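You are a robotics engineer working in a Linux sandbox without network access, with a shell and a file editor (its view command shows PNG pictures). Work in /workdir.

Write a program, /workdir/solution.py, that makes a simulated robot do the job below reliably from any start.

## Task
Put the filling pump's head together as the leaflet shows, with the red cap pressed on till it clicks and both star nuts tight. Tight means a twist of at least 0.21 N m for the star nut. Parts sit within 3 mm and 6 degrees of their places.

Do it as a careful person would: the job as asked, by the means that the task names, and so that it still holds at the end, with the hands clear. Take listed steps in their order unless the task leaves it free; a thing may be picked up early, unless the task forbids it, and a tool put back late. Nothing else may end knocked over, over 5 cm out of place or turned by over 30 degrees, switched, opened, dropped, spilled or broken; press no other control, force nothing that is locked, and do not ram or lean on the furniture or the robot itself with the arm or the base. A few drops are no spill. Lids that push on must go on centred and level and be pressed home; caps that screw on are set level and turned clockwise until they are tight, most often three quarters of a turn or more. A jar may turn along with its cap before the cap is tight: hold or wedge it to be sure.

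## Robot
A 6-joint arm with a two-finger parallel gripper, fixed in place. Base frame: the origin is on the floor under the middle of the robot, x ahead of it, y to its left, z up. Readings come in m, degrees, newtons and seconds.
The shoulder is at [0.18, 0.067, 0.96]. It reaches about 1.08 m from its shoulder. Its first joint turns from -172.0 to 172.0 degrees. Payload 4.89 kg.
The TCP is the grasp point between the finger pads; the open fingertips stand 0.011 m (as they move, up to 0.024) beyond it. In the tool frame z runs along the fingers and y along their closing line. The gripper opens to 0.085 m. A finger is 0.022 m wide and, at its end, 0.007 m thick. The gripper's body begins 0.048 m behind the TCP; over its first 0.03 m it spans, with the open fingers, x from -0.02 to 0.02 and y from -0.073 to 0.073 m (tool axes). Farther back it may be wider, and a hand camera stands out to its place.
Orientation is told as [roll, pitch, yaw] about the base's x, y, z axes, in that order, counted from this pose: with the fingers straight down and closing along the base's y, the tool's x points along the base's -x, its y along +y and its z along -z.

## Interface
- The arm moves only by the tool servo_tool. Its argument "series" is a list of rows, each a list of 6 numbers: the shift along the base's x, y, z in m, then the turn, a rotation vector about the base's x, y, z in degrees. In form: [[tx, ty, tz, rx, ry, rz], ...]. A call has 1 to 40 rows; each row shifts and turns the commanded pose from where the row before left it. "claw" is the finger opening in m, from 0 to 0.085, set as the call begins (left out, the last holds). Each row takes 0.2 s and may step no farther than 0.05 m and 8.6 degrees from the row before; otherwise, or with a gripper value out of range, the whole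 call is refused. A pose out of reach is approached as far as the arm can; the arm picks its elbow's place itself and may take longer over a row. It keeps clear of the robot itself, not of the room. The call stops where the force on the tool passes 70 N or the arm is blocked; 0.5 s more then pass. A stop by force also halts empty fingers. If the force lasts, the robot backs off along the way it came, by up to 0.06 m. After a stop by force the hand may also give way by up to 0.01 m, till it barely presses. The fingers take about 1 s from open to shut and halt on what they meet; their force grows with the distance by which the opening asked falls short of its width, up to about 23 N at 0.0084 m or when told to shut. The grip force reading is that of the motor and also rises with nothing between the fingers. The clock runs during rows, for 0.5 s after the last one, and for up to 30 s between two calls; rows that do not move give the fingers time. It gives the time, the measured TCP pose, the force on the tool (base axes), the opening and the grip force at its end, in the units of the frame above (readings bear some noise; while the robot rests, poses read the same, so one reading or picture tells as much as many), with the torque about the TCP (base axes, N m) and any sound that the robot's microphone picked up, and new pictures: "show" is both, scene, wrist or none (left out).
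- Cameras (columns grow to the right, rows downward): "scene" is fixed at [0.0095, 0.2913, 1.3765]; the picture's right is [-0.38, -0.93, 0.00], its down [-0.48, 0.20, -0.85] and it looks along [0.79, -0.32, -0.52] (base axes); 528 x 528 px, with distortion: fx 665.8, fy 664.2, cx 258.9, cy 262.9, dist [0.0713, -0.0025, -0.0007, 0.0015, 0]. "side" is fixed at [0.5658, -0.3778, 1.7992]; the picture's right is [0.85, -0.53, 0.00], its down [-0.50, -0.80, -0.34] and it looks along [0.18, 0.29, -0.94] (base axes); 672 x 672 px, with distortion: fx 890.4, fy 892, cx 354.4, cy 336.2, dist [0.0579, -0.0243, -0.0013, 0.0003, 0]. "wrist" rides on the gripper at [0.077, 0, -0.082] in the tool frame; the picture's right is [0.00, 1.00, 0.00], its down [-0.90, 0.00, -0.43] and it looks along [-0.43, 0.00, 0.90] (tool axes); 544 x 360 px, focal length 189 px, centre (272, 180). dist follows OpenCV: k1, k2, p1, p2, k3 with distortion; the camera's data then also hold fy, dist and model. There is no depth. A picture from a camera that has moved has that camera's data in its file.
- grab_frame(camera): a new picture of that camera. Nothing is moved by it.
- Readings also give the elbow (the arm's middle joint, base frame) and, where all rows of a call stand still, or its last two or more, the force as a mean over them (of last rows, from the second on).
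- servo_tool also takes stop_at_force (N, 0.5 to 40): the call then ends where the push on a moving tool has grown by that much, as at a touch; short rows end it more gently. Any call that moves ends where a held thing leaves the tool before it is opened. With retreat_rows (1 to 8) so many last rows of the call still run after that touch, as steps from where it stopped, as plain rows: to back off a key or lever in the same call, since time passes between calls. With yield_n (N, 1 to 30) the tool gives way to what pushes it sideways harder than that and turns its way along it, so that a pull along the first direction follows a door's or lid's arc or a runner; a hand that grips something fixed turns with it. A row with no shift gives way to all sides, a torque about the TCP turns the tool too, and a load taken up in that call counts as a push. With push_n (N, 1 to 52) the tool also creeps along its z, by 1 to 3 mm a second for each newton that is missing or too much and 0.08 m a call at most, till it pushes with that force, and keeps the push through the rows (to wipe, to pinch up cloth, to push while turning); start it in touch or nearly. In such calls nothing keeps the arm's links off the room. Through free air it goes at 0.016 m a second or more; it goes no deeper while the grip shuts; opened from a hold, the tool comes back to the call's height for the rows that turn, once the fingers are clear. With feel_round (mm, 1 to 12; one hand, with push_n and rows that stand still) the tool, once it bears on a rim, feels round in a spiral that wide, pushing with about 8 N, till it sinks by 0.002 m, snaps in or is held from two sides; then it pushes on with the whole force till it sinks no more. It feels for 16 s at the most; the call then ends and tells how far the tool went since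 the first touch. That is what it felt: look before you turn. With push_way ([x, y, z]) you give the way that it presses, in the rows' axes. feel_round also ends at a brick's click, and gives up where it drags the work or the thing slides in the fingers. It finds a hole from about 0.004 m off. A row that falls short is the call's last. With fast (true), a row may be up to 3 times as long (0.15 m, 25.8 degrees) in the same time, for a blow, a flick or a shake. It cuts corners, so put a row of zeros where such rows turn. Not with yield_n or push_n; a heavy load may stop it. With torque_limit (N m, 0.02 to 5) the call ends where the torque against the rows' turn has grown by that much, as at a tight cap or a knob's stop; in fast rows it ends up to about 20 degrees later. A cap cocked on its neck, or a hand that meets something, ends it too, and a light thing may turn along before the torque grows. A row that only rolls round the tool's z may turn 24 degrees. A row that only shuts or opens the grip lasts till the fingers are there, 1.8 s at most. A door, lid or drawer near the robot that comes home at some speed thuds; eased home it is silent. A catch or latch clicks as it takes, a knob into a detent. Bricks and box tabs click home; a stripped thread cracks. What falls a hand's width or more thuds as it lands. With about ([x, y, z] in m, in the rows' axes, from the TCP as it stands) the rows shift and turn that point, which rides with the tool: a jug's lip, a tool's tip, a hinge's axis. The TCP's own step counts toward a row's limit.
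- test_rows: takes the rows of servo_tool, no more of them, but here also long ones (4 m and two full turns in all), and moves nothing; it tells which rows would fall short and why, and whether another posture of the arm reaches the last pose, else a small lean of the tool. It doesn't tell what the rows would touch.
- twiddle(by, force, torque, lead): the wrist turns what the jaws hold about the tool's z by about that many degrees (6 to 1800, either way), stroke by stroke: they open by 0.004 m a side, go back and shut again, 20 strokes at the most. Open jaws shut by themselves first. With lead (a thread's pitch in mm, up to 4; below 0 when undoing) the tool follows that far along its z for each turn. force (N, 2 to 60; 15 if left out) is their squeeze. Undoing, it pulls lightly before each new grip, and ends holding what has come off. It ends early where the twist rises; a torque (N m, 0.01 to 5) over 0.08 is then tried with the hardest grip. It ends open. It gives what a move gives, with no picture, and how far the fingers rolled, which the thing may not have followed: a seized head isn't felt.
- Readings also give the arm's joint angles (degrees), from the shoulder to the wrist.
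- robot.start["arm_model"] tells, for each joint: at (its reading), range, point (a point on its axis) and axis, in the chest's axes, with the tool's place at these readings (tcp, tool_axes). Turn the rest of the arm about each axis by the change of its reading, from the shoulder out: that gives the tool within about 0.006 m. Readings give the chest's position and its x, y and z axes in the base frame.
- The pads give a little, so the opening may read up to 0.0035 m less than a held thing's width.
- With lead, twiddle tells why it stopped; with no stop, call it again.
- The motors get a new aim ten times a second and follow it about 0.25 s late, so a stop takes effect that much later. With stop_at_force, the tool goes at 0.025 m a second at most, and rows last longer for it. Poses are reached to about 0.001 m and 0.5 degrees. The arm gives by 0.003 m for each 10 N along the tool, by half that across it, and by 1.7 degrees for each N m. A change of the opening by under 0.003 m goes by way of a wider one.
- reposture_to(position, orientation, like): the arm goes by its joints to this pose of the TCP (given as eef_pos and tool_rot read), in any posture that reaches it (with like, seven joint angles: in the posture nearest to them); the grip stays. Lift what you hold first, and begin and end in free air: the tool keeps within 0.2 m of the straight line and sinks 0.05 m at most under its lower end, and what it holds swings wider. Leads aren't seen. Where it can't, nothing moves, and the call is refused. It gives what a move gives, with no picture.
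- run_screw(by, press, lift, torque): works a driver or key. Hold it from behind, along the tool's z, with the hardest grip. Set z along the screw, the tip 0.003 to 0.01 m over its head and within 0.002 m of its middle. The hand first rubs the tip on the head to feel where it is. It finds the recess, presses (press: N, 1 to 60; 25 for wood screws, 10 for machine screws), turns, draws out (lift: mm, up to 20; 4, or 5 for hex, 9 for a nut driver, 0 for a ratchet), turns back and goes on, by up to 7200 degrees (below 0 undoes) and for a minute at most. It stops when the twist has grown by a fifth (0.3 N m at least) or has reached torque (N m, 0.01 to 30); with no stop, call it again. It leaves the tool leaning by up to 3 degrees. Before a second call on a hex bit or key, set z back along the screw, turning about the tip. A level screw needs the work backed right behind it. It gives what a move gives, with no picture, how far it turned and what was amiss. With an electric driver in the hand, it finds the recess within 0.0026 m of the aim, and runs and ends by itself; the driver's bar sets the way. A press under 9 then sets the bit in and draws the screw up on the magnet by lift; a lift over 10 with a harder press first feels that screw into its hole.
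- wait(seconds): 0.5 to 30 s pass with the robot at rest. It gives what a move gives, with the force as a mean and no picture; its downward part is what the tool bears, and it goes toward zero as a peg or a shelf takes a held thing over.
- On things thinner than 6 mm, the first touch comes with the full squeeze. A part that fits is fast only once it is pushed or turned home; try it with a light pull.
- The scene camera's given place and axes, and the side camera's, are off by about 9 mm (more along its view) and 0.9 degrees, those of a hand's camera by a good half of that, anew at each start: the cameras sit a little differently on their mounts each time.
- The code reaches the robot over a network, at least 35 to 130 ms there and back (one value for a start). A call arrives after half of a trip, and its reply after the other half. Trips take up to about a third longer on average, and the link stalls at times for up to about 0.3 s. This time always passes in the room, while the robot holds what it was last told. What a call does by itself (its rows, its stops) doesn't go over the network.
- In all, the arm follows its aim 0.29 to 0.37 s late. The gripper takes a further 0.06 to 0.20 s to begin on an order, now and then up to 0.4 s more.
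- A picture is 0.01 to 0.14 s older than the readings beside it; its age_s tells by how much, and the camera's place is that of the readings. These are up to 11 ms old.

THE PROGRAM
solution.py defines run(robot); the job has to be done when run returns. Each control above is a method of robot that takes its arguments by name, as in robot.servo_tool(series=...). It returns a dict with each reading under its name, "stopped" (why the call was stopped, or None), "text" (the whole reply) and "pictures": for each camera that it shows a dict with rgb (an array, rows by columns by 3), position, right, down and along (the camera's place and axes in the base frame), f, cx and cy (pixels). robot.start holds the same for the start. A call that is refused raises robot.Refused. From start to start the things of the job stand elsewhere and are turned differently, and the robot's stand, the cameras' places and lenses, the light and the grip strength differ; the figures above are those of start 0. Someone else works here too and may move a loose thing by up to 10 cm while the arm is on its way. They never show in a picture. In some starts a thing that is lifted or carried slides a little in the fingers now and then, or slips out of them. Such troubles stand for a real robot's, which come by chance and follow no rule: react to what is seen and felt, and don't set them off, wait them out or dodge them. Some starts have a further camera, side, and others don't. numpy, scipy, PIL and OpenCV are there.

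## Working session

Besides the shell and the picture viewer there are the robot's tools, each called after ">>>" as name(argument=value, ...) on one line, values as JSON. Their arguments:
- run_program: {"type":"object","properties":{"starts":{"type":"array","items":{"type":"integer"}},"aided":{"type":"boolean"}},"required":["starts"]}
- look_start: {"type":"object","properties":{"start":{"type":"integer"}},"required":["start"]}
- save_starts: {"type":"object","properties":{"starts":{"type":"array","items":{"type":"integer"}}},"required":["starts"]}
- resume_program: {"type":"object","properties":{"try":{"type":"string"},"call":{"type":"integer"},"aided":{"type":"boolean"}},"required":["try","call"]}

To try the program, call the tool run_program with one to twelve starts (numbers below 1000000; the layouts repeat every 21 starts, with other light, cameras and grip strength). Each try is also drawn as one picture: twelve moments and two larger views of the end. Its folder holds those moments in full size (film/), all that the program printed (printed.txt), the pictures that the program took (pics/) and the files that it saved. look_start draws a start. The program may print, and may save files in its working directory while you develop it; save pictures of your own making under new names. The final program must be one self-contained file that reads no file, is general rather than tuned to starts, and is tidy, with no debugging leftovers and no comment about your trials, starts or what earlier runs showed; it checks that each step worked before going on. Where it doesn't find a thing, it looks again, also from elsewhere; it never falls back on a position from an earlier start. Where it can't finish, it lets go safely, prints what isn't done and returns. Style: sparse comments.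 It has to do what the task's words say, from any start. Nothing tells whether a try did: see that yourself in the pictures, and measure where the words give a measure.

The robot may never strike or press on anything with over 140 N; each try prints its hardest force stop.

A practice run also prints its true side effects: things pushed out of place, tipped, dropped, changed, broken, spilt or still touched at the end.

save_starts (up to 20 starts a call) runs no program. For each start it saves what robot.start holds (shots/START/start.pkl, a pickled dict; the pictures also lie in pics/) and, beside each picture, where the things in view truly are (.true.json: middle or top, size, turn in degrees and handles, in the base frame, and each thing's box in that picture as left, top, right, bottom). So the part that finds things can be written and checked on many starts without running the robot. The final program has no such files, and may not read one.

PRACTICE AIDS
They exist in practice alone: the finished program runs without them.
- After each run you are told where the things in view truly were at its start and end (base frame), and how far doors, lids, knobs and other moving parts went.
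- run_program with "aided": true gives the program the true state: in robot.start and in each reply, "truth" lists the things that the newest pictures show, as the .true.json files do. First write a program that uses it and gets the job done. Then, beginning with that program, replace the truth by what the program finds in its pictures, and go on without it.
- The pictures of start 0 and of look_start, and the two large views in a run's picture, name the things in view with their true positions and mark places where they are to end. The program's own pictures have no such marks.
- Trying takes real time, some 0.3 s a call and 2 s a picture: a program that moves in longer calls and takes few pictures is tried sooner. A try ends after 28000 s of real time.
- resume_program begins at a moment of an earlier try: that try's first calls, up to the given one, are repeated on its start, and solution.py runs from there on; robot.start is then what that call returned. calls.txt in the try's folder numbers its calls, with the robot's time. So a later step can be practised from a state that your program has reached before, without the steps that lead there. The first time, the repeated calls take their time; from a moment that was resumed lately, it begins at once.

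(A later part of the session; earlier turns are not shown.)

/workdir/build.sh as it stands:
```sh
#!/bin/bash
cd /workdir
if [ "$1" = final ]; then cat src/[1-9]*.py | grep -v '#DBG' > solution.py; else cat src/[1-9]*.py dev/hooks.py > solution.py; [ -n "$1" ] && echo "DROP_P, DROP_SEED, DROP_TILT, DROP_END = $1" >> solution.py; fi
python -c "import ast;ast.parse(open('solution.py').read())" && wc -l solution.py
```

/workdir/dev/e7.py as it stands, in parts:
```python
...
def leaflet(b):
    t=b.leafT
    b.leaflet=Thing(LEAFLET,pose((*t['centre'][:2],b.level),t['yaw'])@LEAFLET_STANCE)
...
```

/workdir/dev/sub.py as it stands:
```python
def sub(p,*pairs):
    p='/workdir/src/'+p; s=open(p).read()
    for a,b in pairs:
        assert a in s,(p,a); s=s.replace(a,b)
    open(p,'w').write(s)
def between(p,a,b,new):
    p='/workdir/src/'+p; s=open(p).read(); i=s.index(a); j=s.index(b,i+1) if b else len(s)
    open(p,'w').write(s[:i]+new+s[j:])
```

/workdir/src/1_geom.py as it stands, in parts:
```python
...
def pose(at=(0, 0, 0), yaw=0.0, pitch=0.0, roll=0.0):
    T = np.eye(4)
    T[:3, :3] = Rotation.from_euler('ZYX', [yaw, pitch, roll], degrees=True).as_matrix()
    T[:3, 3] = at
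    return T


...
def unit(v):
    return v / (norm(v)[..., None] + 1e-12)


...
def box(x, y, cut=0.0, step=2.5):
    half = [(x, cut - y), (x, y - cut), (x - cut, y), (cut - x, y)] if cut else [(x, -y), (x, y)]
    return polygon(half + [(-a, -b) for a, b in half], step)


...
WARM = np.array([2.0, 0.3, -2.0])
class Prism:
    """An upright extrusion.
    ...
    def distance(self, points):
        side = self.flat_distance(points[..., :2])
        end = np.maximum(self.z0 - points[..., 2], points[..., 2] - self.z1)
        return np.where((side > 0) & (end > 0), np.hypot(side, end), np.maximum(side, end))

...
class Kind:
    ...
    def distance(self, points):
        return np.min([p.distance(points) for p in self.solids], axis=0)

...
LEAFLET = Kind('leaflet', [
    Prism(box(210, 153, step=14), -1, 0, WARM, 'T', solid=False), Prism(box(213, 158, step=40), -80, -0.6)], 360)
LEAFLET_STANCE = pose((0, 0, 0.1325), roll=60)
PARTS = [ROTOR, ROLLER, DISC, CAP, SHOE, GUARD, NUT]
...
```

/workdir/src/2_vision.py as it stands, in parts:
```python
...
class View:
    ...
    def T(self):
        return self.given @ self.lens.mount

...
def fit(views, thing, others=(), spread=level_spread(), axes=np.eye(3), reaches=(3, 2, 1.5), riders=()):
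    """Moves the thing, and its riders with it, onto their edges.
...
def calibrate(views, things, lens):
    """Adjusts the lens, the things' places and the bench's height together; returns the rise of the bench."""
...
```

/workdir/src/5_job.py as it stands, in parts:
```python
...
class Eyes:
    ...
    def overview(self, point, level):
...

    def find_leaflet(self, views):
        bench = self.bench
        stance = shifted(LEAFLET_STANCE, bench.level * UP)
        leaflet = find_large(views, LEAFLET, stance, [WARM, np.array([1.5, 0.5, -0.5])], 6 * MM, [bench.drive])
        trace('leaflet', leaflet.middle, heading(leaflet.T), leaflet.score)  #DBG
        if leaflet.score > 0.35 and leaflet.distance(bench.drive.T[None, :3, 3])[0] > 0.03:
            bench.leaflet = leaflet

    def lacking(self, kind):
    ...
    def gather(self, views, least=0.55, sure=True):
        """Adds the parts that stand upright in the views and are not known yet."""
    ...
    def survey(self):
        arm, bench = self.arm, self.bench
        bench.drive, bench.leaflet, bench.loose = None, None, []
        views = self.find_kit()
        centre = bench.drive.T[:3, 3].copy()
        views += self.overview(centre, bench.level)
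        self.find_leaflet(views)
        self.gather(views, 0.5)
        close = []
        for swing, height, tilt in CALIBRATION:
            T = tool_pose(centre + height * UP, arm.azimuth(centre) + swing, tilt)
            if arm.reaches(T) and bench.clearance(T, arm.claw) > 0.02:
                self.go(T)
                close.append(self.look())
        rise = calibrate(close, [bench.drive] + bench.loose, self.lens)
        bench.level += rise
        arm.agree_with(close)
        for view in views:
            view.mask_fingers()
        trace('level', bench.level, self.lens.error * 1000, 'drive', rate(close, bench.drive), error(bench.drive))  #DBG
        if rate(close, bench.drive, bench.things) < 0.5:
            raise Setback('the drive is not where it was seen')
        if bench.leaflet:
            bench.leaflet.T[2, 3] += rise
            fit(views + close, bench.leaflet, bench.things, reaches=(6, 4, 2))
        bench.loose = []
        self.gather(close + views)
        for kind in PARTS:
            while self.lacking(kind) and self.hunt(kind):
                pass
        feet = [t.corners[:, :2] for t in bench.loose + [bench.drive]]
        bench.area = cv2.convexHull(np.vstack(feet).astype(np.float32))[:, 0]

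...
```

```bash
cd /workdir && python - <<'E'
exec(open('dev/sub.py').read())
sub('1_geom.py',("Prism(box(210, 153, step=14), -1, 0, WARM, 'T', solid=False), Prism(box(213, 158, step=40), -80, -0.6)], 360)",
 "Prism(box(210.5, 150.5, step=14), -1, 0, WARM, 'T', solid=False), Prism(box(213, 158, step=40), -85, -0.6)], 360)"),
 ("LEAFLET_STANCE = pose((0, 0, 0.1325), roll=60)","LEAFLET_STANCE = pose((0, 0, 0.136), roll=60)"))
sub('5_job.py',("""        if leaflet.score > 0.35 and leaflet.distance(bench.drive.T[None, :3, 3])[0] > 0.03:
            bench.leaflet = leaflet
""","""        if leaflet.score > 0.15 and leaflet.distance(bench.drive.T[None, :3, 3])[0] > 0.03:
            bench.leaflet = leaflet
"""),
("""        if bench.leaflet:
            bench.leaflet.T[2, 3] += rise
            fit(views + close, bench.leaflet, bench.things, reaches=(6, 4, 2))
""","""        self.find_leaflet(views)
"""),
("""        rise = calibrate(close, [bench.drive] + bench.loose, self.lens)
        bench.level += rise
""","""        bench.level += calibrate(close, [bench.drive] + bench.loose, self.lens)
"""))
E
OMP_NUM_THREADS=1 python dev/e9.py | cut -c1-200; cat src/4_plan.py
```

```text
018_start210 cal0 good [] bad strict 0.31 loose 0.63 8.4s | cal1 good [(0.92, 0.99, [1, -22, 3])] bad strict 0.52 loose 0.58 8.7s
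018_start211 cal0 good [] bad strict 0.32 loose 0.67 8.5s | cal1 good [(0.91, 0.99, [-1, -19, 2])] bad strict 0.53 loose 0.59 8.9s
018_start212 cal0 good [(0.62, 0.92, [0, -21, 9])] bad strict 0.45 loose 0.66 8.4s | cal1 good [(0.94, 0.99, [1, -21, 3])] bad strict 0.62 loose 0.67 8.9s
018_start218 cal0 good [(0.35, 0.71, [10, -24, 8])] bad strict 0.26 loose 0.53 8.2s | cal1 good [(0.93, 0.99, [0, -21, 2])] bad strict 0.56 loose 0.62 8.8s
018_start221 cal0 good [(0.54, 0.9, [9, -17, 8])] bad strict 0.24 loose 0.47 9.0s | cal1 good [(0.91, 0.99, [0, -20, 2])] bad strict 0.48 loose 0.57 8.8s
018_start222 cal0 good [(0.89, 0.97, [3, -19, 8])] bad strict 0.54 loose 0.64 9.0s | cal1 good [(0.89, 0.98, [0, -19, 2])] bad strict 0.58 loose 0.65 9.1s
018_start224 cal0 good [(0.92, 0.99, [1, -25, 9])] bad strict 0.65 loose 0.71 9.0s | cal1 good [(0.96, 1.0, [-1, -21, 3])] bad strict 0.68 loose 0.72 8.9s
018_start225 cal0 good [(0.48, 0.86, [-4, -18, 8])] bad strict 0.22 loose 0.50 9.1s | cal1 good [(0.89, 0.99, [0, -20, 2])] bad strict 0.51 loose 0.59 8.9s
018_start226 cal0 good [(0.61, 0.92, [4, -28, 9])] bad strict 0.17 loose 0.38 8.8s | cal1 good [(0.95, 1.0, [-1, -19, 3])] bad strict 0.48 loose 0.55 8.6s
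018_start228 cal0 good [(0.63, 0.94, [1, -22, 8])] bad strict 0.39 loose 0.64 8.5s | cal1 good [(0.87, 0.99, [1, -20, 2])] bad strict 0.48 loose 0.58 8.4s
018_start230 cal0 good [(0.67, 0.96, [0, -14, 8])] bad strict 0.26 loose 0.45 9.1s | cal1 good [(0.84, 0.97, [0, -19, 2])] bad strict 0.40 loose 0.50 8.8s
019_start226 cal0 good [(0.61, 0.92, [4, -28, 9])] bad strict 0.19 loose 0.37 8.4s | cal1 good [(0.95, 1.0, [-1, -20, 3])] bad strict 0.23 loose 0.42 8.4s
019_start423 cal0 good [(0.24, 0.51, [5, -23, 9])] bad strict 0.38 loose 0.66 7.9s | cal1 good [(0.89, 0.99, [2, -21, 3])] bad strict 0.49 loose 0.64 7.1s
019_start424 cal0 good [(0.36, 0.72, [-5, -25, 9])] bad strict 0.25 loose 0.55 7.8s | cal1 good [(0.86, 0.99, [0, -20, 3])] bad strict 0.54 loose 0.65 7.1s
019_start425 cal0 good [(0.58, 0.88, [4, -26, 9])] bad strict 0.40 loose 0.58 7.7s | cal1 good [(0.92, 0.99, [1, -21, 3])] bad strict 0.54 loose 0.62 7.1s
019_start426 cal0 good [] bad strict 0.53 loose 0.70 7.8s | cal1 good [(0.8, 0.9, [-1, -21, 2])] bad strict 0.28 loose 0.44 6.9s
019_start427 cal0 good [(0.47, 0.83, [3, -26, 8])] bad strict 0.22 loose 0.39 7.0s | cal1 good [(0.86, 0.97, [1, -21, 2])] bad strict 0.25 loose 0.50 8.0s
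019_start429 cal0 good [(0.74, 0.93, [-6, -18, 9])] bad strict 0.39 loose 0.53 6.9s | cal1 good [(0.89, 0.97, [1, -22, 3])] bad strict 0.47 loose 0.55 7.8s
019_start430 cal0 good [(0.49, 0.82, [5, -25, 9])] bad strict 0.29 loose 0.54 6.8s | cal1 good [(0.92, 0.99, [0, -20, 3])] bad strict 0.54 loose 0.61 7.7s
019_start431 cal0 good [(0.92, 0.99, [6, -22, 9])] bad strict 0.22 loose 0.36 6.7s | cal1 good [(0.95, 1.0, [0, -20, 3])] bad strict 0.43 loose 0.52 7.6s
019_start433 cal0 good [(0.52, 0.88, [-2, -27, 8])] bad strict 0.29 loose 0.58 9.1s | cal1 good [(0.87, 0.99, [0, -21, 2])] bad strict 0.54 loose 0.65 9.2s
019_start437 cal0 good [(0.67, 0.95, [-2, -19, 9])] bad strict 0.37 loose 0.60 9.3s | cal1 good [(0.95, 1.0, [1, -20, 3])] bad strict 0.17 loose 0.29 9.4s
019_start439 cal0 good [(0.68, 0.9, [-2, -22, 8])] bad strict 0.42 loose 0.57 9.3s | cal1 good [(0.94, 0.99, [1, -22, 2])] bad strict 0.00 loose 0.00 9.3s
020_start427 cal0 good [(0.45, 0.83, [3, -27, 8])] bad strict 0.31 loose 0.52 9.1s | cal1 good [(0.86, 0.97, [1, -21, 2])] bad strict 0.24 loose 0.38 8.9s
020_start630 cal0 good [(0.75, 0.88, [0, -26, 9])] bad strict 0.50 loose 0.58 9.1s | cal1 good [(0.94, 0.99, [2, -20, 3])] bad strict 0.53 loose 0.58 9.1s
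020_start631 cal0 good [(0.8, 0.98, [4, -19, 9])] bad strict 0.50 loose 0.60 9.1s | cal1 good [(0.91, 0.99, [0, -21, 3])] bad strict 0.49 loose 0.59 9.2s
020_start632 cal0 good [(0.41, 0.78, [6, -21, 9])] bad strict 0.29 loose 0.56 9.0s | cal1 good [(0.89, 0.98, [-1, -21, 3])] bad strict 0.58 loose 0.66 9.2s
020_start634 cal0 good [(0.52, 0.77, [-1, -21, 10])] bad strict 0.40 loose 0.61 9.0s | cal1 good [(0.91, 0.99, [-1, -21, 4])] bad strict 0.52 loose 0.61 8.7s
020_start638 cal0 good [(0.58, 0.84, [5, -22, 8])] bad strict 0.40 loose 0.59 8.8s | cal1 good [(0.96, 1.0, [1, -21, 2])] bad strict 0.56 loose 0.61 8.8s
020_start640 cal0 good [(0.61, 0.92, [0, -17, 9])] bad strict 0.34 loose 0.51 9.1s | cal1 good [(0.93, 0.99, [-2, -21, 3])] bad strict 0.48 loose 0.54 9.0s
020_start642 cal0 good [(0.38, 0.53, [1, -2, 9])] bad strict 0.13 loose 0.24 8.7s | cal1 good [(0.9, 0.99, [-1, -20, 3])] bad strict 0.55 loose 0.64 8.8s
020_start644 cal0 good [(0.65, 0.94, [-4, -17, 9])] bad strict 0.44 loose 0.68 8.9s | cal1 good [(0.93, 0.99, [1, -19, 3])] bad strict 0.64 loose 0.71 8.8s
020_start645 cal0 good [(0.41, 0.6, [4, -26, 9])] bad strict 0.28 loose 0.66 6.8s | cal1 good [(0.88, 0.98, [-1, -20, 3])] bad strict 0.51 loose 0.59 6.1s
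020_start648 cal0 good [(0.85, 0.95, [-6, -29, 9])] bad strict 0.61 loose 0.65 6.0s | cal1 good [(0.96, 1.0, [1, -21, 3])] bad strict 0.15 loose 0.29 6.3s
020_start650 cal0 good [(0.83, 0.94, [1, -21, 9])] bad strict 0.45 loose 0.50 7.5s | cal1 good [(0.89, 0.99, [0, -21, 3])] bad strict 0.42 loose 0.50 6.0s


# ---------------------------------------------------------------- grips and seats

class Pinch:
    """Two opposite places on a part that the pads may press, along the y axis of `frame`.

    A `rough` pinch takes an upright part as it comes, at any width up to the one given.
    One with `topple` sets the part down leaning by that much, so that it falls flat.
    """

    def __init__(self, frame, width, span, depth, cost=0, slant=180, seats=True, rough=False, topple=0):
        self.frame, self.shape = frame, (width * MM, span * MM, depth * MM)
        self.width, self.cost, self.slant = width * MM, cost * MM, slant
        self.seats, self.rough, self.topple = seats and not (rough or topple), rough, topple

    def hold(self, aside=0.0):
        return self.frame @ pad_pose(*self.shape, 0, 0, aside)[0]


def pad_pose(width, span, depth, tilt, back, aside):
    """The tool's pose at a pinch, and how long a line the pads then press."""
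    turn, tip = tool_pose((0, 0, 0), 0, tilt), depth - back
    line = np.linspace(-span, span, 41)[:, None] * turn[2, :3]
    pressed = (abs(line[:, 0] - aside) < 0.010) & (line[:, 2] < tip) & (line[:, 2] > tip - 0.036)
    return turn @ pose((aside, 0, tip - tip_reach(width))), 2 * span * pressed.mean()


def fingertips(width):
    return np.array([(x, y * (width / 2 + 0.007), tip_reach(width)) for x in (-0.011, 0.011) for y in (-1, 1)])


TILTS = np.arange(-180, 180, 3)


@lru_cache(None)
def pad_poses(width, span, depth):
    """For each tilt, the tool's possible poses at a pinch with their fingertips and their worth."""
    shifts = [(back * MM, aside * MM) for aside in (0, -4, 4, -7, 7, -11, 11) for back in range(14)]
    table = [[pad_pose(width, span, depth, tilt, *shift) for shift in shifts] for tilt in TILTS]
    holds, bite = (np.array([[cell[i] for cell in row] for row in table]) for i in (0, 1))
    tips = fingertips(width + 6 * MM) @ holds[..., :3, :3].swapaxes(-1, -2) + holds[..., None, :3, 3]
    return holds, tips, np.minimum(bite, 10 * MM) - abs(np.array(shifts)) @ (0.02, 0.25)


def pinches(at, yaws, *size, roll=0, **traits):
    return [Pinch(pose(np.array(at) * MM, roll=roll) @ pose(yaw=yaw), *size, **traits) for yaw in yaws]


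def end_pinches(kind, span, x=0.0):
    return pinches((x, 0, kind.height / 2 / MM), (0, 180), kind.height / MM, span, 4, roll=90, cost=2, seats=False)


AROUND, BOTH = range(0, 360, 10), (0, 180)
PINCHES = {
    ROTOR: pinches((0, 0, 4.9), AROUND, 58, 4.9, 3.5),
    ROLLER: pinches((0, 0, 10), AROUND, 18, 10, 5) + end_pinches(ROLLER, 9),
    DISC: pinches((0, 0, 4.4), AROUND, 58, 4.4, 3.1) + end_pinches(DISC, 29),
    CAP: pinches((0, 0, 6.6), AROUND, 22, 6.6, 4.6) + end_pinches(CAP, 11),
    SHOE: pinches((-4, 0, 28), BOTH, 58, 28, 2) + pinches((-4, 0, 42), BOTH, 58, 14, 2, cost=2)
    + end_pinches(SHOE, 29, -3) + pinches((-5, 0, 44), AROUND, 72, 12, 2, cost=30, rough=True),
    GUARD: pinches((0, 0, 4.8), BOTH, 58, 4.8, 3.4, slant=36)
    + [p for y in (-22.4, 22.4) for p in pinches((0, y, 4.8), BOTH, 13.2, 4.8, 3.4, cost=3, slant=12)]
    + [p for x in (-44, 44) for p in pinches((x, 0, 4.8), (90, 270), 56.2, 4.8, 3.4, cost=4, slant=12, seats=False)]
    + [p for x, side in product((0, -36, 36), (-1, 1))
       for p in pinches((x, 22 * side, 4.8), BOTH, 9.7, 6, 8, roll=-90 * side, topple=48)],
    NUT: pinches((0, 0, 11.2), range(0, 360, 60), 27.5, 5.6, 7)
    + pinches((0, 0, 11.2), range(30, 360, 60), 31.8, 5.6, 7, cost=1.5, seats=False)
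    + pinches((0, 0, 11.2), range(15, 360, 30), 31.8, 5.6, 7, cost=8, rough=True) + end_pinches(NUT, 8)}
NUT_HOLD, NUT_WIDTH = PINCHES[NUT][0].hold(), PINCHES[NUT][0].width


def regrips_needed(kind, T):
    """How many quarter turns part this pose from the upright one."""
    T = kind.tidy(T)
    return 2 if kind is SHOE and abs(T[2, 1]) > 0.7 else int(lean(T) > 45) + int(lean(T) > 135)


class Seat:
    """Where a part belongs on the drive or the rotor.

    It meets its peg `entry` mm above the seat, and what sets its turn about `pivot` at `catch`.
    """

    def __init__(self, name, kind, base, at, entry, catch=None, yaw=0, pivot=(0, 0, 0)):
        self.name, self.kind, self.base, self.T = name, kind, base, pose(np.array(at) * MM, yaw)
        self.entry, self.catch, self.pivot = entry * MM, catch and catch * MM, np.array(pivot) * MM


DISC_SEAT, CAP_SEAT, GUARD_SEAT, NUT_SEAT = ROTOR_BASE + 20, 101.3, PLATE + 56, PLATE + 66
SEATS = [
    Seat('the rotor', ROTOR, DRIVE, (0, 0, PLATE), SHAFT_TOP - PLATE, SQUARE_TOP - PLATE),
    *[Seat(f'roller {i + 1}', ROLLER, ROTOR, (x, y, ROTOR_BASE), PIN_TOP - ROTOR_BASE)
      for i, (x, y) in enumerate(PINS)],
    Seat('the disc', DISC, ROTOR, (0, 0, DISC_SEAT), SHAFT_TOP - PLATE - DISC_SEAT, PIN_TOP - DISC_SEAT),
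    Seat('the red cap', CAP, DRIVE, (0, 0, CAP_SEAT), SHAFT_TOP - CAP_SEAT),
    *[Seat(f'shoe {i + 1}', SHOE, DRIVE, (x, 0, PLATE), STUD_TOP - PLATE, DOWEL_TOP - PLATE, 180 * (x < 0), (0, -17, 0))
      for i, (x, _) in enumerate(STUDS)],
    Seat('the guard', GUARD, DRIVE, (0, 0, GUARD_SEAT), STUD_TOP - GUARD_SEAT),
    *[Seat(f'star nut {i + 1}', NUT, DRIVE, (x, y, NUT_SEAT), STUD_TOP - NUT_SEAT) for i, (x, y) in enumerate(STUDS)]]


class Plan:
    """How to take a part and where to set it: at a `turn` on its seat, or on a free `spot`.

    `hold` is the tool's pose in the part's frame.
    """

    def __init__(self, part, pinch, hold, opening, turn=None):
        self.part, self.pinch, self.hold, self.opening = part, pinch, hold, opening
        self.turn, self.spot = turn, None

    @property
    def tool(self):
        return self.part.T @ self.hold


RELEASE = 5 * MM


class Bench:
    """What stands on the bench, and the room that it leaves the arm."""

    def __init__(self, arm):
        self.arm, self.level, self.area = arm, None, None
        self.drive = self.leaflet = None
        self.loose, self.seated = [], []

    @property
    def things(self):
        return [t for t in (self.drive, self.leaflet) if t] + self.seated + self.loose

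    def place_of(self, seat):
        return next(t for t in [self.drive] + self.seated if t.kind is seat.base).T @ seat.T

    def room(self, points, extra=0.0, skip=None):
        """The least distance, up to 3 cm, from the points to the things."""
        extra, least = np.broadcast_to(extra, len(points)), 0.03
        for thing in self.things:
            near = norm(points - thing.middle) - extra < thing.kind.radius + least
            if thing is not skip and near.any():
                doubt = 4 * MM if thing is self.leaflet else 0
                least = min(least, (thing.distance(points[near]) - extra[near]).min() - doubt)
        return least

    def clearance(self, T, opening, skip=None, load=None):
        """The room around the arm, the hand and its load (points in the tool frame)."""
        points, extra = hand_points(round(opening, 3))
        links = self.arm.links(T)
        points, extra = np.vstack([apply(T, points), links]), np.r_[extra, np.full(len(links), LINK_RADIUS)]
        if load is not None:
            points, extra = np.vstack([points, apply(T, load)]), np.r_[extra, np.full(len(load), 1e-6)]
        return min(self.room(points, extra, skip), (points[:, 2] - extra)[extra > 0].min() - self.level)

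    def route(self, goal, opening, load=None, floor=0.0, margin=0.015):
        """Poses that lead to the goal, over whatever stands in the way and no lower than `floor`."""
        arm = self.arm
        stations = [arm.T] + arm.line(arm.T, goal, 0.025)
        lowest = max(floor, min(arm.at[2], goal[2, 3]))

        def at_height(T, z):
            return arm.within_reach(shifted(T, (z - T[2, 3]) * UP))

        needed = []
        for T in stations:
            z = lowest
            while self.clearance(at_height(T, z), opening, load=load) < margin and z < self.level + 0.36:
                z += 0.008
            needed.append(z)
        needed[0], needed[-1] = max(needed[0], arm.at[2]), max(needed[-1], goal[2, 3])
        poses = [arm.T]
        for i, T in enumerate(stations):
            z = min(max(needed[:i + 2]), max(needed[max(i - 1, 0):]))
            poses += arm.line(poses[-1], at_height(T, z))
            if i in (0, len(stations) - 1):
                poses.append(poses[-1])
        return poses[1:] + arm.line(poses[-1], goal, 0.02)

    def viewpoint(self, point, swing=0, distance=0.2, tilts=(-10, 10, 30)):
        """A pose from which the hand camera sees the point well."""
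        arm = self.arm
        ray = unit(arm.camera[:3, 2] - 0.2 * arm.camera[:3, 1])
        for further in np.arange(0, 0.3, 0.04):
            for tilt in tilts:
                for yaw in sorted(range(-150, 151, 30), key=lambda y: abs(y - swing))[:3 + 2 * (further > 0.1)]:
                    T = tool_pose(point, arm.azimuth(point) + yaw, tilt)
                    T = T @ pose(-arm.camera[:3, 3] - (distance + further) * ray)
                    if arm.reaches(T) and self.clearance(T, arm.claw) > 0.025:
                        return T
        return arm.within_reach(tool_pose(np.r_[point[:2], self.level + 0.34], arm.azimuth(point)))

    def pick_room(self, part, T, width):
        """The room left when a part is taken or set down with the tool at T, and the opening to come with."""
        if not (self.arm.reaches(T) and self.arm.reaches(shifted(T, 0.06 * UP), 0.004)):
            return -1.0, width
        way = [shifted(T, back * way_in(T)) for back in ((0, 0.015, 0.03, 0.05) if abs(T[2, 1]) > 0.05 else (0,))]
        best = (-1.0, width)
        for play in (12 * MM, 6 * MM):
            room = min(self.clearance(step, width + play, part) for step in way)
            best = max(best, (room if play > 6 * MM else min(room - MM, 3 * MM), width + play))
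            if best[0] > 3 * MM:
                break
        return best

    def seat_holds(self, part, seat):
        """The grips in which the part can be seated: merit, pinch, hold and the part's turn on the seat."""
        kind, place, arm, merits, holds = part.kind, self.place_of(seat), self.arm, {}, []
        for aside in (0, -3 * MM, 3 * MM) if kind is ROLLER else (0,):
            for pinch in (p for p in PINCHES[kind] if p.seats):
                hold, options = pinch.hold(aside), []
                for turn in range(0, 360, kind.symmetry or 10):
                    on_seat = pose(yaw=turn) @ hold
                    key, T = tuple(np.round(on_seat, 4).ravel() + 0.0), place @ on_seat
                    if key not in merits:
                        room = self.clearance(T, pinch.width + RELEASE, part) if arm.reaches(T) else -1
                        roll = abs(arm.roll(T))
                        merits[key] = min(room, 6 * MM) - 4e-6 * roll - 3e-5 * max(0, roll - 110) * (kind is NUT)
                    options.append((merits[key], turn))
                merit, turn = max(options)
                if merit > 0.5 * MM:
                    holds.append((merit - abs(aside) / 10 - pinch.cost, pinch, hold, turn))
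        return holds

    def direct_plan(self, part, seat):
        """The best grip that serves both to take the part and to seat it."""
        plans = []
        for merit, pinch, hold, turn in self.seat_holds(part, seat) if lean(part.T) < 40 else ():
            T = part.T @ hold
            if apply(T, fingertips(pinch.width))[:, 2].min() > self.level + 0.8 * MM:
                room, opening = self.pick_room(part, T, pinch.width)
                merit += min(room, 10 * MM) / 2 - 4e-6 * abs(self.arm.roll(T)) - 0.02 * abs(T[2, 1])
                if room > 2 * MM:
                    plans.append((merit, Plan(part, pinch, hold, opening, turn)))
        return max(plans, key=lambda plan: plan[0])[1] if plans else None

    def free_spots(self, part):
        """Free places within easy reach, in the area where the kit lay; the nearest come first."""
        low, high = self.area.min(0), self.area.max(0)
        spots = []
        for x in np.arange(low[0], high[0], 0.015):
            for y in np.arange(low[1], high[1], 0.015):
                at = np.array([x, y, self.level])
                if cv2.pointPolygonTest(self.area, (float(x), float(y)), False) < 0:
                    continue
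                if self.arm.spare(tool_pose(at + 0.12 * UP, 0)) < 0.03:
                    continue
                gap = min(t.distance(at[None] + 0.005 * UP)[0] for t in self.things if t is not part) - part.kind.radius
                if gap > 0.012:
                    spots.append((norm(at - part.middle) + 0.5 * norm(at - self.drive.middle) - 8 * min(gap, 0.06), at))
        chosen = []
        for _, at in sorted(spots, key=lambda spot: spot[0]):
            if all(norm(at - other) > 0.04 for other in chosen):
                chosen.append(at)
        return chosen[:6]

    def slanted_holds(self, part, T, most):
        """Grips that can take the part at pose T and stand it so that it needs `most` regrips or fewer.

        Yields the regrips left, the cost, the new stance and the plan, the most promising first.
        """
        kind, options = part.kind, []
        floor = self.level + 0.8 * MM
        neighbours = [t for t in self.things if t is not part and t.distance(apply(T, kind.hull)).min() < 0.03]
        for pinch in PINCHES[kind]:
            holds, tips, worth = pad_poses(*pinch.shape)
            now = (T @ pinch.frame)[2]
            if abs(now[1]) > 0.75 or pinch.rough and lean(T) > 2:
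                continue
            placed = apply(T @ pinch.frame, tips)
            gaps = [placed[..., 2] - floor] + [t.distance(placed) - 2 * MM for t in neighbours]
            clear = (np.min(gaps, axis=(0, 3)) > 0) & (self.arm.spare(T @ pinch.frame @ holds) > SPARE_REACH)
            for pitch in (0, 90, -90, 180)[:1 if pinch.topple else 4]:
                stance = kind.resting(pose(pitch=pitch, roll=pinch.topple) @ inv(pinch.frame), np.zeros(3))
                left, then = regrips_needed(kind, stance), (stance @ pinch.frame)[2]
                if left > most:
                    continue
                upright = np.minimum(*(-holds[:, 0, :3, 2] @ up[:3] for up in (now, then)))
                free = clear & ((tips @ then[:3]).min(2) + then[3] > 0.8 * MM)
                for i in np.nonzero((upright > 0.49) & (abs(TILTS) <= pinch.slant))[0]:
                    j = (worth[i] * free[i]).argmax()
                    if free[i, j] and worth[i, j] > 2.5 * MM:
                        slant = np.degrees(np.arccos(min(1, upright[i])))
                        cost = pinch.cost - worth[i, j] + 1e-4 * slant + 0.012 * abs(now[1])
                        options.append((left, cost, stance, pinch, pinch.frame @ holds[i, j]))
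        for left, cost, stance, pinch, hold in sorted(options, key=lambda option: option[:2]):
            points, extra = hand_points(round(pinch.width + 12 * MM, 3))
            if (apply(stance @ hold, points)[:, 2] - extra)[extra > 0].min() > 6 * MM:
                room, opening = self.pick_room(part, T @ hold, pinch.width)
                if room > 1.5 * MM:
                    yield left, cost - min(room, 14 * MM), stance, Plan(part, pinch, hold, opening)

    def staging_plan(self, part, seat=None):
        """A way to bring a part to a free spot, nearer to upright, from where it can go on."""
        kind, spots = part.kind, self.free_spots(part)
        onward = self.seat_holds(part, seat) if seat else []

        def roomy(T, pinch):
            return self.pick_room(part, T, pinch.width)[0] > 6 * MM

        def leads_on(spot, left):
            spot = kind.tidy(spot)
            if left:
                return any(self.slanted_holds(part, spot, left - 1))
            return not seat or lean(spot) > 5 or any(roomy(spot @ hold, pinch) for _, pinch, hold, _ in onward)

        options = self.slanted_holds(part, part.T, regrips_needed(kind, part.T))
        for _ in range(4):
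            for left, _, stance, plan in sorted(islice(options, 20), key=lambda option: option[:2]):
                if not self.arm.attains(plan.tool):
                    continue
                own = heading(plan.tool) - heading(stance @ plan.hold)
                for at, yaw in product(spots, sorted(range(-180, 180, 30), key=abs)):
                    plan.spot = kind.resting(pose(yaw=own + yaw) @ stance, at)
                    T = plan.spot @ plan.hold
                    if roomy(T, plan.pinch) and leads_on(plan.spot, left) and self.arm.attains(T):
                        return plan
        return None

    def clearing_plan(self, part, seat):
        """A way to move aside a loose neighbour that keeps the fingers from the part."""
        for other in sorted(self.loose, key=lambda t: t.distance(part.corners).min()):
            if other is not part and other.distance(part.corners).min() < 0.06:
                self.loose.remove(other)
                helps = any(self.slanted_holds(part, part.T, 2))
                self.loose.append(other)
                plan = helps and self.staging_plan(other)
                if plan:
                    return plan
        return None
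```

```bash
cd /workdir && python - <<'E'
exec(open('dev/sub.py').read())
sub('5_job.py',("def find_leaflet(self, views):","def find_leaflet(self, views, least):"),
("""        if leaflet.score > 0.15 and leaflet.distance(bench.drive.T[None, :3, 3])[0] > 0.03:
            bench.leaflet = leaflet
""","""        if leaflet.score > least and leaflet.distance(bench.drive.T[None, :3, 3])[0] > 0.03:
            bench.leaflet = leaflet
        return bench.leaflet is leaflet
"""),
("""        self.find_leaflet(views)
        self.gather(views, 0.5)""","""        self.find_leaflet(views, 0.15)
        self.gather(views, 0.5)"""),
("""        self.find_leaflet(views)
        bench.loose = []""","""        if not self.find_leaflet(views, 0.7):
            self.find_leaflet(views + self.overview(centre + 0.15 * unit(centre - arm.shoulder), bench.level), 0.3)
        bench.loose = []"""))
E
./build.sh; cat src/3_arm.py; grep -v "hold \|head \|confirm\|found" runs/020_start642/log.txt | cut -c1-220 | sed -n 1,200p | awk 'NR>30' | head -90
```

```text
2094 solution.py


# ---------------------------------------------------------------- arm

STILL = [0.0] * 6
LINK_RADIUS, SPARE_REACH = 0.048, 0.006


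def way_in(T):
    """The steepest way from above into a grip that runs along the pads."""
    return unit(UP - T[2, 1] * T[:3, 1])


class Arm:
    def __init__(self, robot):
        self.robot = robot
        model, chest = robot.start['arm_model'], np.array(robot.start['chest position'])
        point, across = np.array(model['point']) + chest, np.array(model['axis'][1])
        tcp, along = np.array(model['tcp']) + chest, np.array(model['tool_axes'])[2]

        def in_plane(a, b):
            return norm(np.cross(a - b, across))

        self.shoulder = np.r_[point[0, :2], point[1, 2]]
        self.side_step = (point[5] - point[0]) @ across
        self.hand_length = (tcp - point[5]) @ along
        self.wrist_step = in_plane(tcp - along * self.hand_length, point[4])
        self.stretch = in_plane(point[3], point[1]) + in_plane(point[4], point[3])
        self.roll_limit = model['range'][-1][1] - 10
        self.heard, self.claw, self.bias = '', robot.start['grip_width'], np.zeros(3)
        self.note(robot.start)
        self.camera = inv(self.T) @ View(robot.start['pictures']['wrist']).T

    def note(self, reply):
        self.reply = reply
        roll, pitch, yaw = reply['tool_rot']
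        self.T = pose(self.bias + reply['eef_pos'], yaw, pitch, roll) @ FINGERS_DOWN
        self.force = np.array(reply['contact_force'])
        self.torque = np.array(reply['wrist_torque'])
        self.opening = reply['grip_width']
        self.heard += ' ' + str(reply.get('heard') or '')
        return reply

    def agree_with(self, views):
        """Takes out the steady level offset between the tool's readings and the camera's."""
        terms = np.vstack([np.c_[np.eye(3)[:, :2], v.tool[:3, :3]] for v in views])
        gaps = np.concatenate([(v.given - v.tool)[:3, 3] for v in views])
        self.bias[:2] += np.clip(np.linalg.lstsq(terms, gaps, rcond=None)[0][:2], -2 * MM, 2 * MM)
        self.note(self.reply)

    @property
    def at(self):
        return self.T[:3, 3].copy()

    def wrist(self, T):
        """The base's turn and the places of the three wrist joints for poses of the tool."""
        along = T[..., :3, 2]
        centre = T[..., :3, 3] - self.hand_length * along
        x, y, _ = np.moveaxis(centre - self.shoulder, -1, 0)
        base = np.arctan2(y, x) - np.arcsin(np.minimum(1, self.side_step / np.hypot(x, y)))
        across = np.stack([-np.sin(base), np.cos(base), 0 * base], -1)
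        bend = centre - self.wrist_step * unit(np.cross(along, across))
        return np.degrees(base), centre, bend, bend - self.side_step * across

    def spare(self, T):
        """How much farther the arm could stretch."""
        return self.stretch - norm(self.wrist(T)[3] - self.shoulder)

    def roll(self, T):
        _, centre, bend, _ = self.wrist(T)
        return np.degrees(np.arctan2((centre - bend) @ T[:3, 1], (bend - centre) @ T[:3, 0]))

    def links(self, T):
        """Points along the wrist and the forearm."""
        _, centre, bend, forearm = self.wrist(T)
        return np.vstack([np.linspace(centre - 0.02 * T[:3, 2], centre + 0.04 * T[:3, 2], 4),
                          np.linspace(centre, bend + 0.02 * unit(bend - centre), 6),
                          np.linspace(bend, forearm + 0.02 * unit(forearm - bend), 8),
                          np.linspace(forearm, self.shoulder, 26)[1:9]])

    def reaches(self, T, spare=SPARE_REACH):
        return self.spare(T) > spare and abs(self.roll(T)) < self.roll_limit

    def azimuth(self, at):
        """The yaw at which the wrist is unrolled over a point."""
        return self.wrist(tool_pose(np.r_[at[:2], self.shoulder[2]], 0))[0]

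    def within_reach(self, T):
        inward = unit(np.r_[(self.shoulder - T[:3, 3])[:2], 0])
        for _ in range(200):
            if self.spare(T) > 0.004:
                break
            T = shifted(T, 0.003 * inward)
        return T

    def line(self, start, goal, step=0.035, turn=8.0):
        """Poses along a straight line; the wrist rolls the way that keeps it within its range."""
        yaws = []
        for T in (start, goal):
            yaw = self.wrist(T)[0] - self.roll(T)
            yaws.append(yaw + wrap(heading(T) - yaw))
        first, last = (pose(yaw=-y) @ T for y, T in zip(yaws, (start, goal)))
        swing, shift = turn_between(first, last), goal[:3, 3] - start[:3, 3]
        n = max(1, int(np.ceil(max(norm(shift) / step, (abs(yaws[1] - yaws[0]) + norm(swing)) / turn))))
        poses = []
        for t in np.arange(1, n + 1) / n:
            T = pose(start[:3, 3] + t * shift, yaws[0] + t * (yaws[1] - yaws[0]))
            T[:3, :3] = T[:3, :3] @ Rotation.from_rotvec(t * swing, degrees=True).as_matrix() @ first[:3, :3]
            poses.append(T)
        return poses

    def servo(self, rows, **options):
        if 'claw' in options:
            self.claw = options['claw'] = float(np.clip(options['claw'], 0, 0.085))
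        return self.note(self.robot.servo_tool(series=np.array(rows, float).tolist(), **options))

    def rows(self, poses):
        return [[*(b[:3, 3] - a[:3, 3]), *turn_between(a, b)] for a, b in zip([self.T] + poses, poses)]

    def attains(self, goal):
        """Asks the robot whether it could come down to this pose."""
        above = self.within_reach(shifted(goal, 0.1 * UP))
        rows = self.rows(self.line(self.T, above, 0.1, 20) + self.line(above, goal))
        return 'fall short' not in self.robot.test_rows(series=np.array(rows).tolist())['text']

    def follow(self, poses, **options):
        """Runs through the poses; tells whether nothing stopped the arm."""
        rows = self.rows(poses) + [STILL]
        for i in range(0, len(rows), 40):
            if self.servo(rows[i:i + 40], **options)['stopped']:
                return False
        return True

    def move(self, *goals, step=0.03, **options):
        poses = [self.T]
        for goal in goals:
            poses += self.line(poses[-1], goal, step)
        return self.follow(poses[1:], **options)

    def rise(self, by, **options):
        return self.move(self.within_reach(shifted(self.T, by * way_in(self.T))), step=0.015, **options)

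    def settle(self, goal, within=0.6 * MM):
        """Goes to a pose nearby and takes out what the joints' friction leaves of the way."""
        for share in (1, 0.8, 0.6, 0.6):
            error, turn = goal[:3, 3] - self.at, turn_between(self.T, goal)
            if norm(error[:2]) < within and abs(error[2]) < 1.5 * within and norm(turn) < 0.7:
                break
            count = int(max(norm(error) / 0.01, norm(turn) / 4)) + 1
            if self.servo([np.r_[error, turn * (norm(turn) > 0.4)] * share / count] * count + [STILL])['stopped']:
                return False
        return True

    def ease(self):
        """Gives way to a side load, which would press a finger on the part once it is let go."""
        for _ in range(3):
            if norm(self.force[:2]) > 4:
                self.servo([[*(self.force[:2] * 0.15 * MM), 0, 0, 0, 0], STILL, STILL])
                trace('  ease', self.force)  #DBG

    def grip(self, opening):
        self.servo([STILL] * 3, claw=opening)

    def picture(self, camera='wrist'):
        return self.robot.grab_frame(camera=camera)['pictures'][camera]
[103|31] == roller 3 t 243.9
[103|31]   plan roller direct lean 0 roll 1 w 18 room 20.8
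[108|32]   grasp [-0.5  -0.15  0.09] w 17.4 [-0.1 -0.1  1.4]
[113|33]   lower 0.1 off [0.22 0.07] [0.  0.3 0.5] True None
[116|34]   inspect [ 0.02 -0.35 -0.  ] -0.5 0.86 err [ 0.6  0.9 -0.7] -0 tilt 0
[116|34] == roller 4 t 270.4
[116|34]   plan roller direct lean 0 roll -1 w 18 room 20.8
[122|35]   grasp [-0.   -0.21 -0.2 ] w 17.4 [ 0.   0.5 -0.3]
[126|36]   lower 0.2 off [-0.49 -0.63] [0.3 0.2 0.9] True None
[129|37]   inspect [ 0.58 -0.09  0.  ] -0.3 0.87 err [-0.   0.5 -0.7] -0 tilt 0
[129|37] == the disc t 298.0
[129|37]   plan rotor disc direct lean 0 roll 25 w 58 room 19.6
[135|38]   grasp [ 0.49 -0.15 -0.48] w 57.5 [-0.1  0.6  0.5]
[139|39]   lower 0.3 off [ 0.04 -0.38] [-0.8  2.2  5.2] False None
[142|40]   inspect [ 0.21 -0.02 -0.  ] -0.2 0.81 err [ 0.3  0.4 -0.3] 0 tilt 0
[142|40] == the red cap t 327.2
[142|40]   plan red cap direct lean 0 roll 13 w 22 room 10.9
[147|41]   grasp [ 0.23 -0.44 -0.59] w 21.6 [-0.2  0.2  0. ]
[151|42]   lower 1.7 off [ 0.35 -0.  ] [-0.7  0.   1.5] True None
[152|42]     ! servo_tool 349.3 stopped in row 9: the force on the tool changed by as much as was asked; the commanded pose now lies on the row's line, as far along as the tool got snap [0.4452, -0.6549, 0.868] 0.0216 [0
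[152|42]   press 12 [ 0.1 -1.5 -0.1] stopped in row 9: the force on the tool changed by as much as was asked; the commanded pose now lies on the row's line, as far along as the tool got ['snap']
[155|43]   inspect [-0.05 -0.11 -0.  ] 0.3 0.86 err [ 1.   1.1 -0.5] 0 tilt 0
[155|43] == shoe 1 t 352.7
[157|43]   plan track shoe ('stage', array([ 0.52, -0.47,  0.74]), 0, 12) lean 12 roll -69 w 58 room 30.0
[162|44]   grasp [-0.44  0.1  -0.38] w 57.8 [-0.5  1.   0.2]
[164|44]   set down [-0.84 -0.75 -0.11] stopped in row 15: t
[166|44]   plan track shoe direct lean 0 roll -59 w 58 room 29.6
[171|45]   grasp [-0.21  0.45  0.  ] w 57.9 [ 0.   0.4 -0.7]
[175|46]   lower 59.8 off [-0.44 -0.04] [0.5 0.6 0.8] True None
[176|46]     ! servo_tool 404.1 stopped in row 3: it sank and bears again, or is held from two sides; the commanded pose is now the measured one None [0.445, -0.7075, 0.8466] 0.0579 [-0.7, 0.9, -0.4]
[176|46]   feel -0.5 off [-0.04 -0.04] [-0.7  0.9 -0.4] 404.1 stopped in row 3: it sank and bears again, or is held from two sides; the commanded pose is now the measured one []
[179|47]   inspect [-0.22 -0.27 -0.  ] -0.2 0.89 err [ 0.7  0.5 -0.5] -0 tilt 0
[179|47] == shoe 2 t 407.7
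[181|47]   plan track shoe ('stage', array([ 0.39, -0.82,  0.74]), 0, 18) lean 18 roll -95 w 58 room 23.1
[187|48]   grasp [-0.12  0.27  0.46] w 57.9 [0.4 0.4 0.3]
[189|48]   set down [-0.48  0.07 -0.12] stopped in row 15: t
[191|48]   plan track shoe direct lean 0 roll 86 w 58 room 13.2
[196|49]   grasp [-0.22  0.39 -0.5 ] w 58.4 [-0.2  0.2  1.3]
[197|49]     ! servo_tool 447.5 stopped in row 10: the held thing left the tool; the commanded pose is now the measured one None [0.4082, -0.731, 0.9442] 0.0 [1.5, 1.3, 1.2]
[200|49] SETBACK the track shoe slipped out of the fingers
[202|50]   hunt track shoe [ 0.41 -0.73  0.74] [(0.63, array([ 0.43, -0.86,  0.77]))] [([0.432, -0.859, 0.769], 90), ([0.445, -0.704, 0.83], 0)]
[208|53]   examine track shoe [ 0.43 -0.86  0.77] -> [ 0.43 -0.86  0.77] lean 90 0.79 err [ 0.1  0.1 -0.4] -27 tilt 90
[246|53] SETBACK there is no way to take the track shoe where it lies
[248|54]   hunt track shoe [ 0.43 -0.86  0.74] [(0.87, array([ 0.43, -0.86,  0.77]))] [([0.432, -0.859, 0.769], 90), ([0.445, -0.704, 0.83], 0)]
[254|57]   examine track shoe [ 0.43 -0.86  0.77] -> [ 0.43 -0.86  0.77] lean 90 0.86 err [ 0.3  0.1 -0.4] 88 tilt 90
[256|57]   plan track shoe ('stage', array([ 0.28, -0.76,  0.75]), 90, 42) lean 48 roll 89 w 56 room 24.7
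[261|58]   grasp [-0.39 -0.24  0.18] w 56.1 [-0.1  1.4  0.4]
[263|58]   set down [ 0.51 -0.03  1.24] stopped in row 14: t
[271|61]   examine track shoe [ 0.31 -0.74  0.76] -> [ 0.31 -0.74  0.76] lean 90 0.85 err [ 0.9  1.1 -0.2] 168 tilt 90
[273|61]   plan track shoe ('stage', array([ 0.31, -0.75,  0.74]), 0, 45) lean 45 roll 44 w 58 room 16.8
[278|62]   grasp [-0.19  0.19  0.41] w 58.1 [-0.9  0.1  0.3]
[280|62]   set down [-0.25  0.21  0.58] stopped in row 15: t
[282|62]   plan track shoe direct lean 0 roll 155 w 58 room 14.5
[288|63]   grasp [0.48 0.17 0.2 ] w 57.7 [-0.4  0.4 -0.8]
[295|64]   lower -0.3 off [-0.47 -0.36] [ 1.3 -0.6  4.4] False None
[298|65]   inspect [-0.07  0.07 -0.  ] -0.5 0.79 err [ 0.2  0.2 -0.5] -0 tilt 180
[298|65] == the guard t 619.6
[298|65]   plan guard direct lean 0 roll 11 w 13 room 16.9
[306|66]   grasp [ 0.37 -0.99  0.23] w 12.9 [0.1 0.2 1.6]
[311|67]   lower 7.4 off [-0.2  -0.74] [ 0.1  0.8 -0.1] True None
[312|67]     ! servo_tool 650.8 stopped in row 3: it sank and bears again, or is held from two sides; the commanded pose is now the measured one None [0.4241, -0.6552, 0.8883] 0.0129 [-0.4, 0.6, 1.5]
[312|67]   feel 4.7 off [ 1.34 -2.1 ] [-0.4  0.6  1.5] 650.8 stopped in row 3: it sank and bears again, or is held from two sides; the commanded pose is now the measured one []
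[313|67]   feel 4.5 off [ 0.22 -0.96] [3.7 0.5 8.2] 668.1 None []
[314|67]     ! servo_tool 674.1 stopped in row 3: it sank and bears again, or is held from two sides; the commanded pose is now the measured one None [0.4227, -0.6537, 0.8877] 0.0131 [0.5, -1.7, 0.4]
[314|67]   feel 4.5 off [ 0.44 -0.1 ] [ 0.5 -1.7  0.4] 674.1 stopped in row 3: it sank and bears again, or is held from two sides; the commanded pose is now the measured one []
[315|67] SETBACK the guard does not go down its peg
[317|67]   set down [-0.32  0.92  4.39] stopped in row 12: t
[325|70]   examine guard [ 0.44 -0.43  0.74] -> [ 0.44 -0.43  0.74] lean 0 0.87 err [ 0.8  1.1 -0.6] -0 tilt 0
[325|70]   plan guard direct lean 0 roll 26 w 58 room 19.7
[332|71]   grasp [ 0.43 -0.11  0.22] w 57.8 [ 0.1 -0.5  0.2]
[337|72]   lower 0.2 off [-0.11 -0.19] [-0.2  0.3  3.5] True None
[340|73]   inspect [-0.3   0.01  0.  ] 0.0 0.86 err [ 0.6  0.2 -0.6] 0 tilt 0
[340|73] == star nut 1 t 736.0
[340|73]   plan star nut direct lean 0 roll -29 w 28 room 20.5
[345|74]   grasp [-0.41  0.15 -0.65] w 27.6 [-0.2 -0.4  0.4]
[349|75]   lower 7.4 off [ 0.04 -0.57] [ 0.1 -1.  -0.3] True None
[350|75]   twiddle [ 0.25 -0.48 32.95] [808.2, None, 720.0, 6, None]
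[354|75]   twiddle [ 0.15 -0.48 31.65] [863.1, None, 720.0, 6, None]
[359|75]   twiddle [ 0.25 -0.48 28.45] [918.4, None, 720.0, 6, None]
[361|75]     ! twiddle 932.5 the twist at the wrist rose to the torque asked for None [0.4287, -0.7107, 0.8959] 0.0421 [-0.2, 0.1, -0.1]
[361|75]   twiddle [ 0.65  0.02 28.35] [932.5, 'the twist at the wrist rose to the torque asked for', 10.0, 2, None]
[368|75]   tighten 0.38 [0.28 0.31 0.38 0.48] [27.5 27.5 27.5 27.7] []
[372|76]   inspect [-0.62 -0.2   0.  ] 27.4 0.83 err [ 1.   1.1 -0. ] -0 tilt 0
[372|76] == star nut 2 t 946.2
[374|76]   plan star nut ('stage', array([ 0.38, -0.82,  0.74]), 0, 21) lean 21 roll 151 w 28 room 15.8
[379|77]   grasp [-0.06  0.14  0.43] w 27.8 [-0.8  0.3 -0.2]
[380|77]     ! servo_tool 962.6 stopped in row 11: the held thing left the tool; the commanded pose is now the measured one None [0.3761, -0.816, 0.7984] 0.0 [1.2, -0.4, 0.1]
[383|77] SETBACK the star nut slipped out of the fingers
[385|78]   hunt star nut [ 0.38 -0.82  0.74] [(0.71, array([ 0.39, -0.8 ,  0.75]))] [([0.393, -0.803, 0.748], 180), ([0.428, -0.712, 0.876], 0)]
[391|81]   examine star nut [ 0.39 -0.8   0.75] -> [ 0.39 -0.8   0.75] lean 179 0.8 err [0.8 1.  0.2] -0 tilt 180
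```

```bash
cd /workdir && ./build.sh final && grep -n "DBG\|trace(\|spy\|dump(\|truth\|open(\|pickle" solution.py; python -m pyflakes solution.py 2>&1 | head; python -c "import ast;ast.parse(open('solution.py').read())"; awk 'length>120' solution.py | wc -l
```

```text
1988 solution.py
python3.13: No module named pyflakes
0
```

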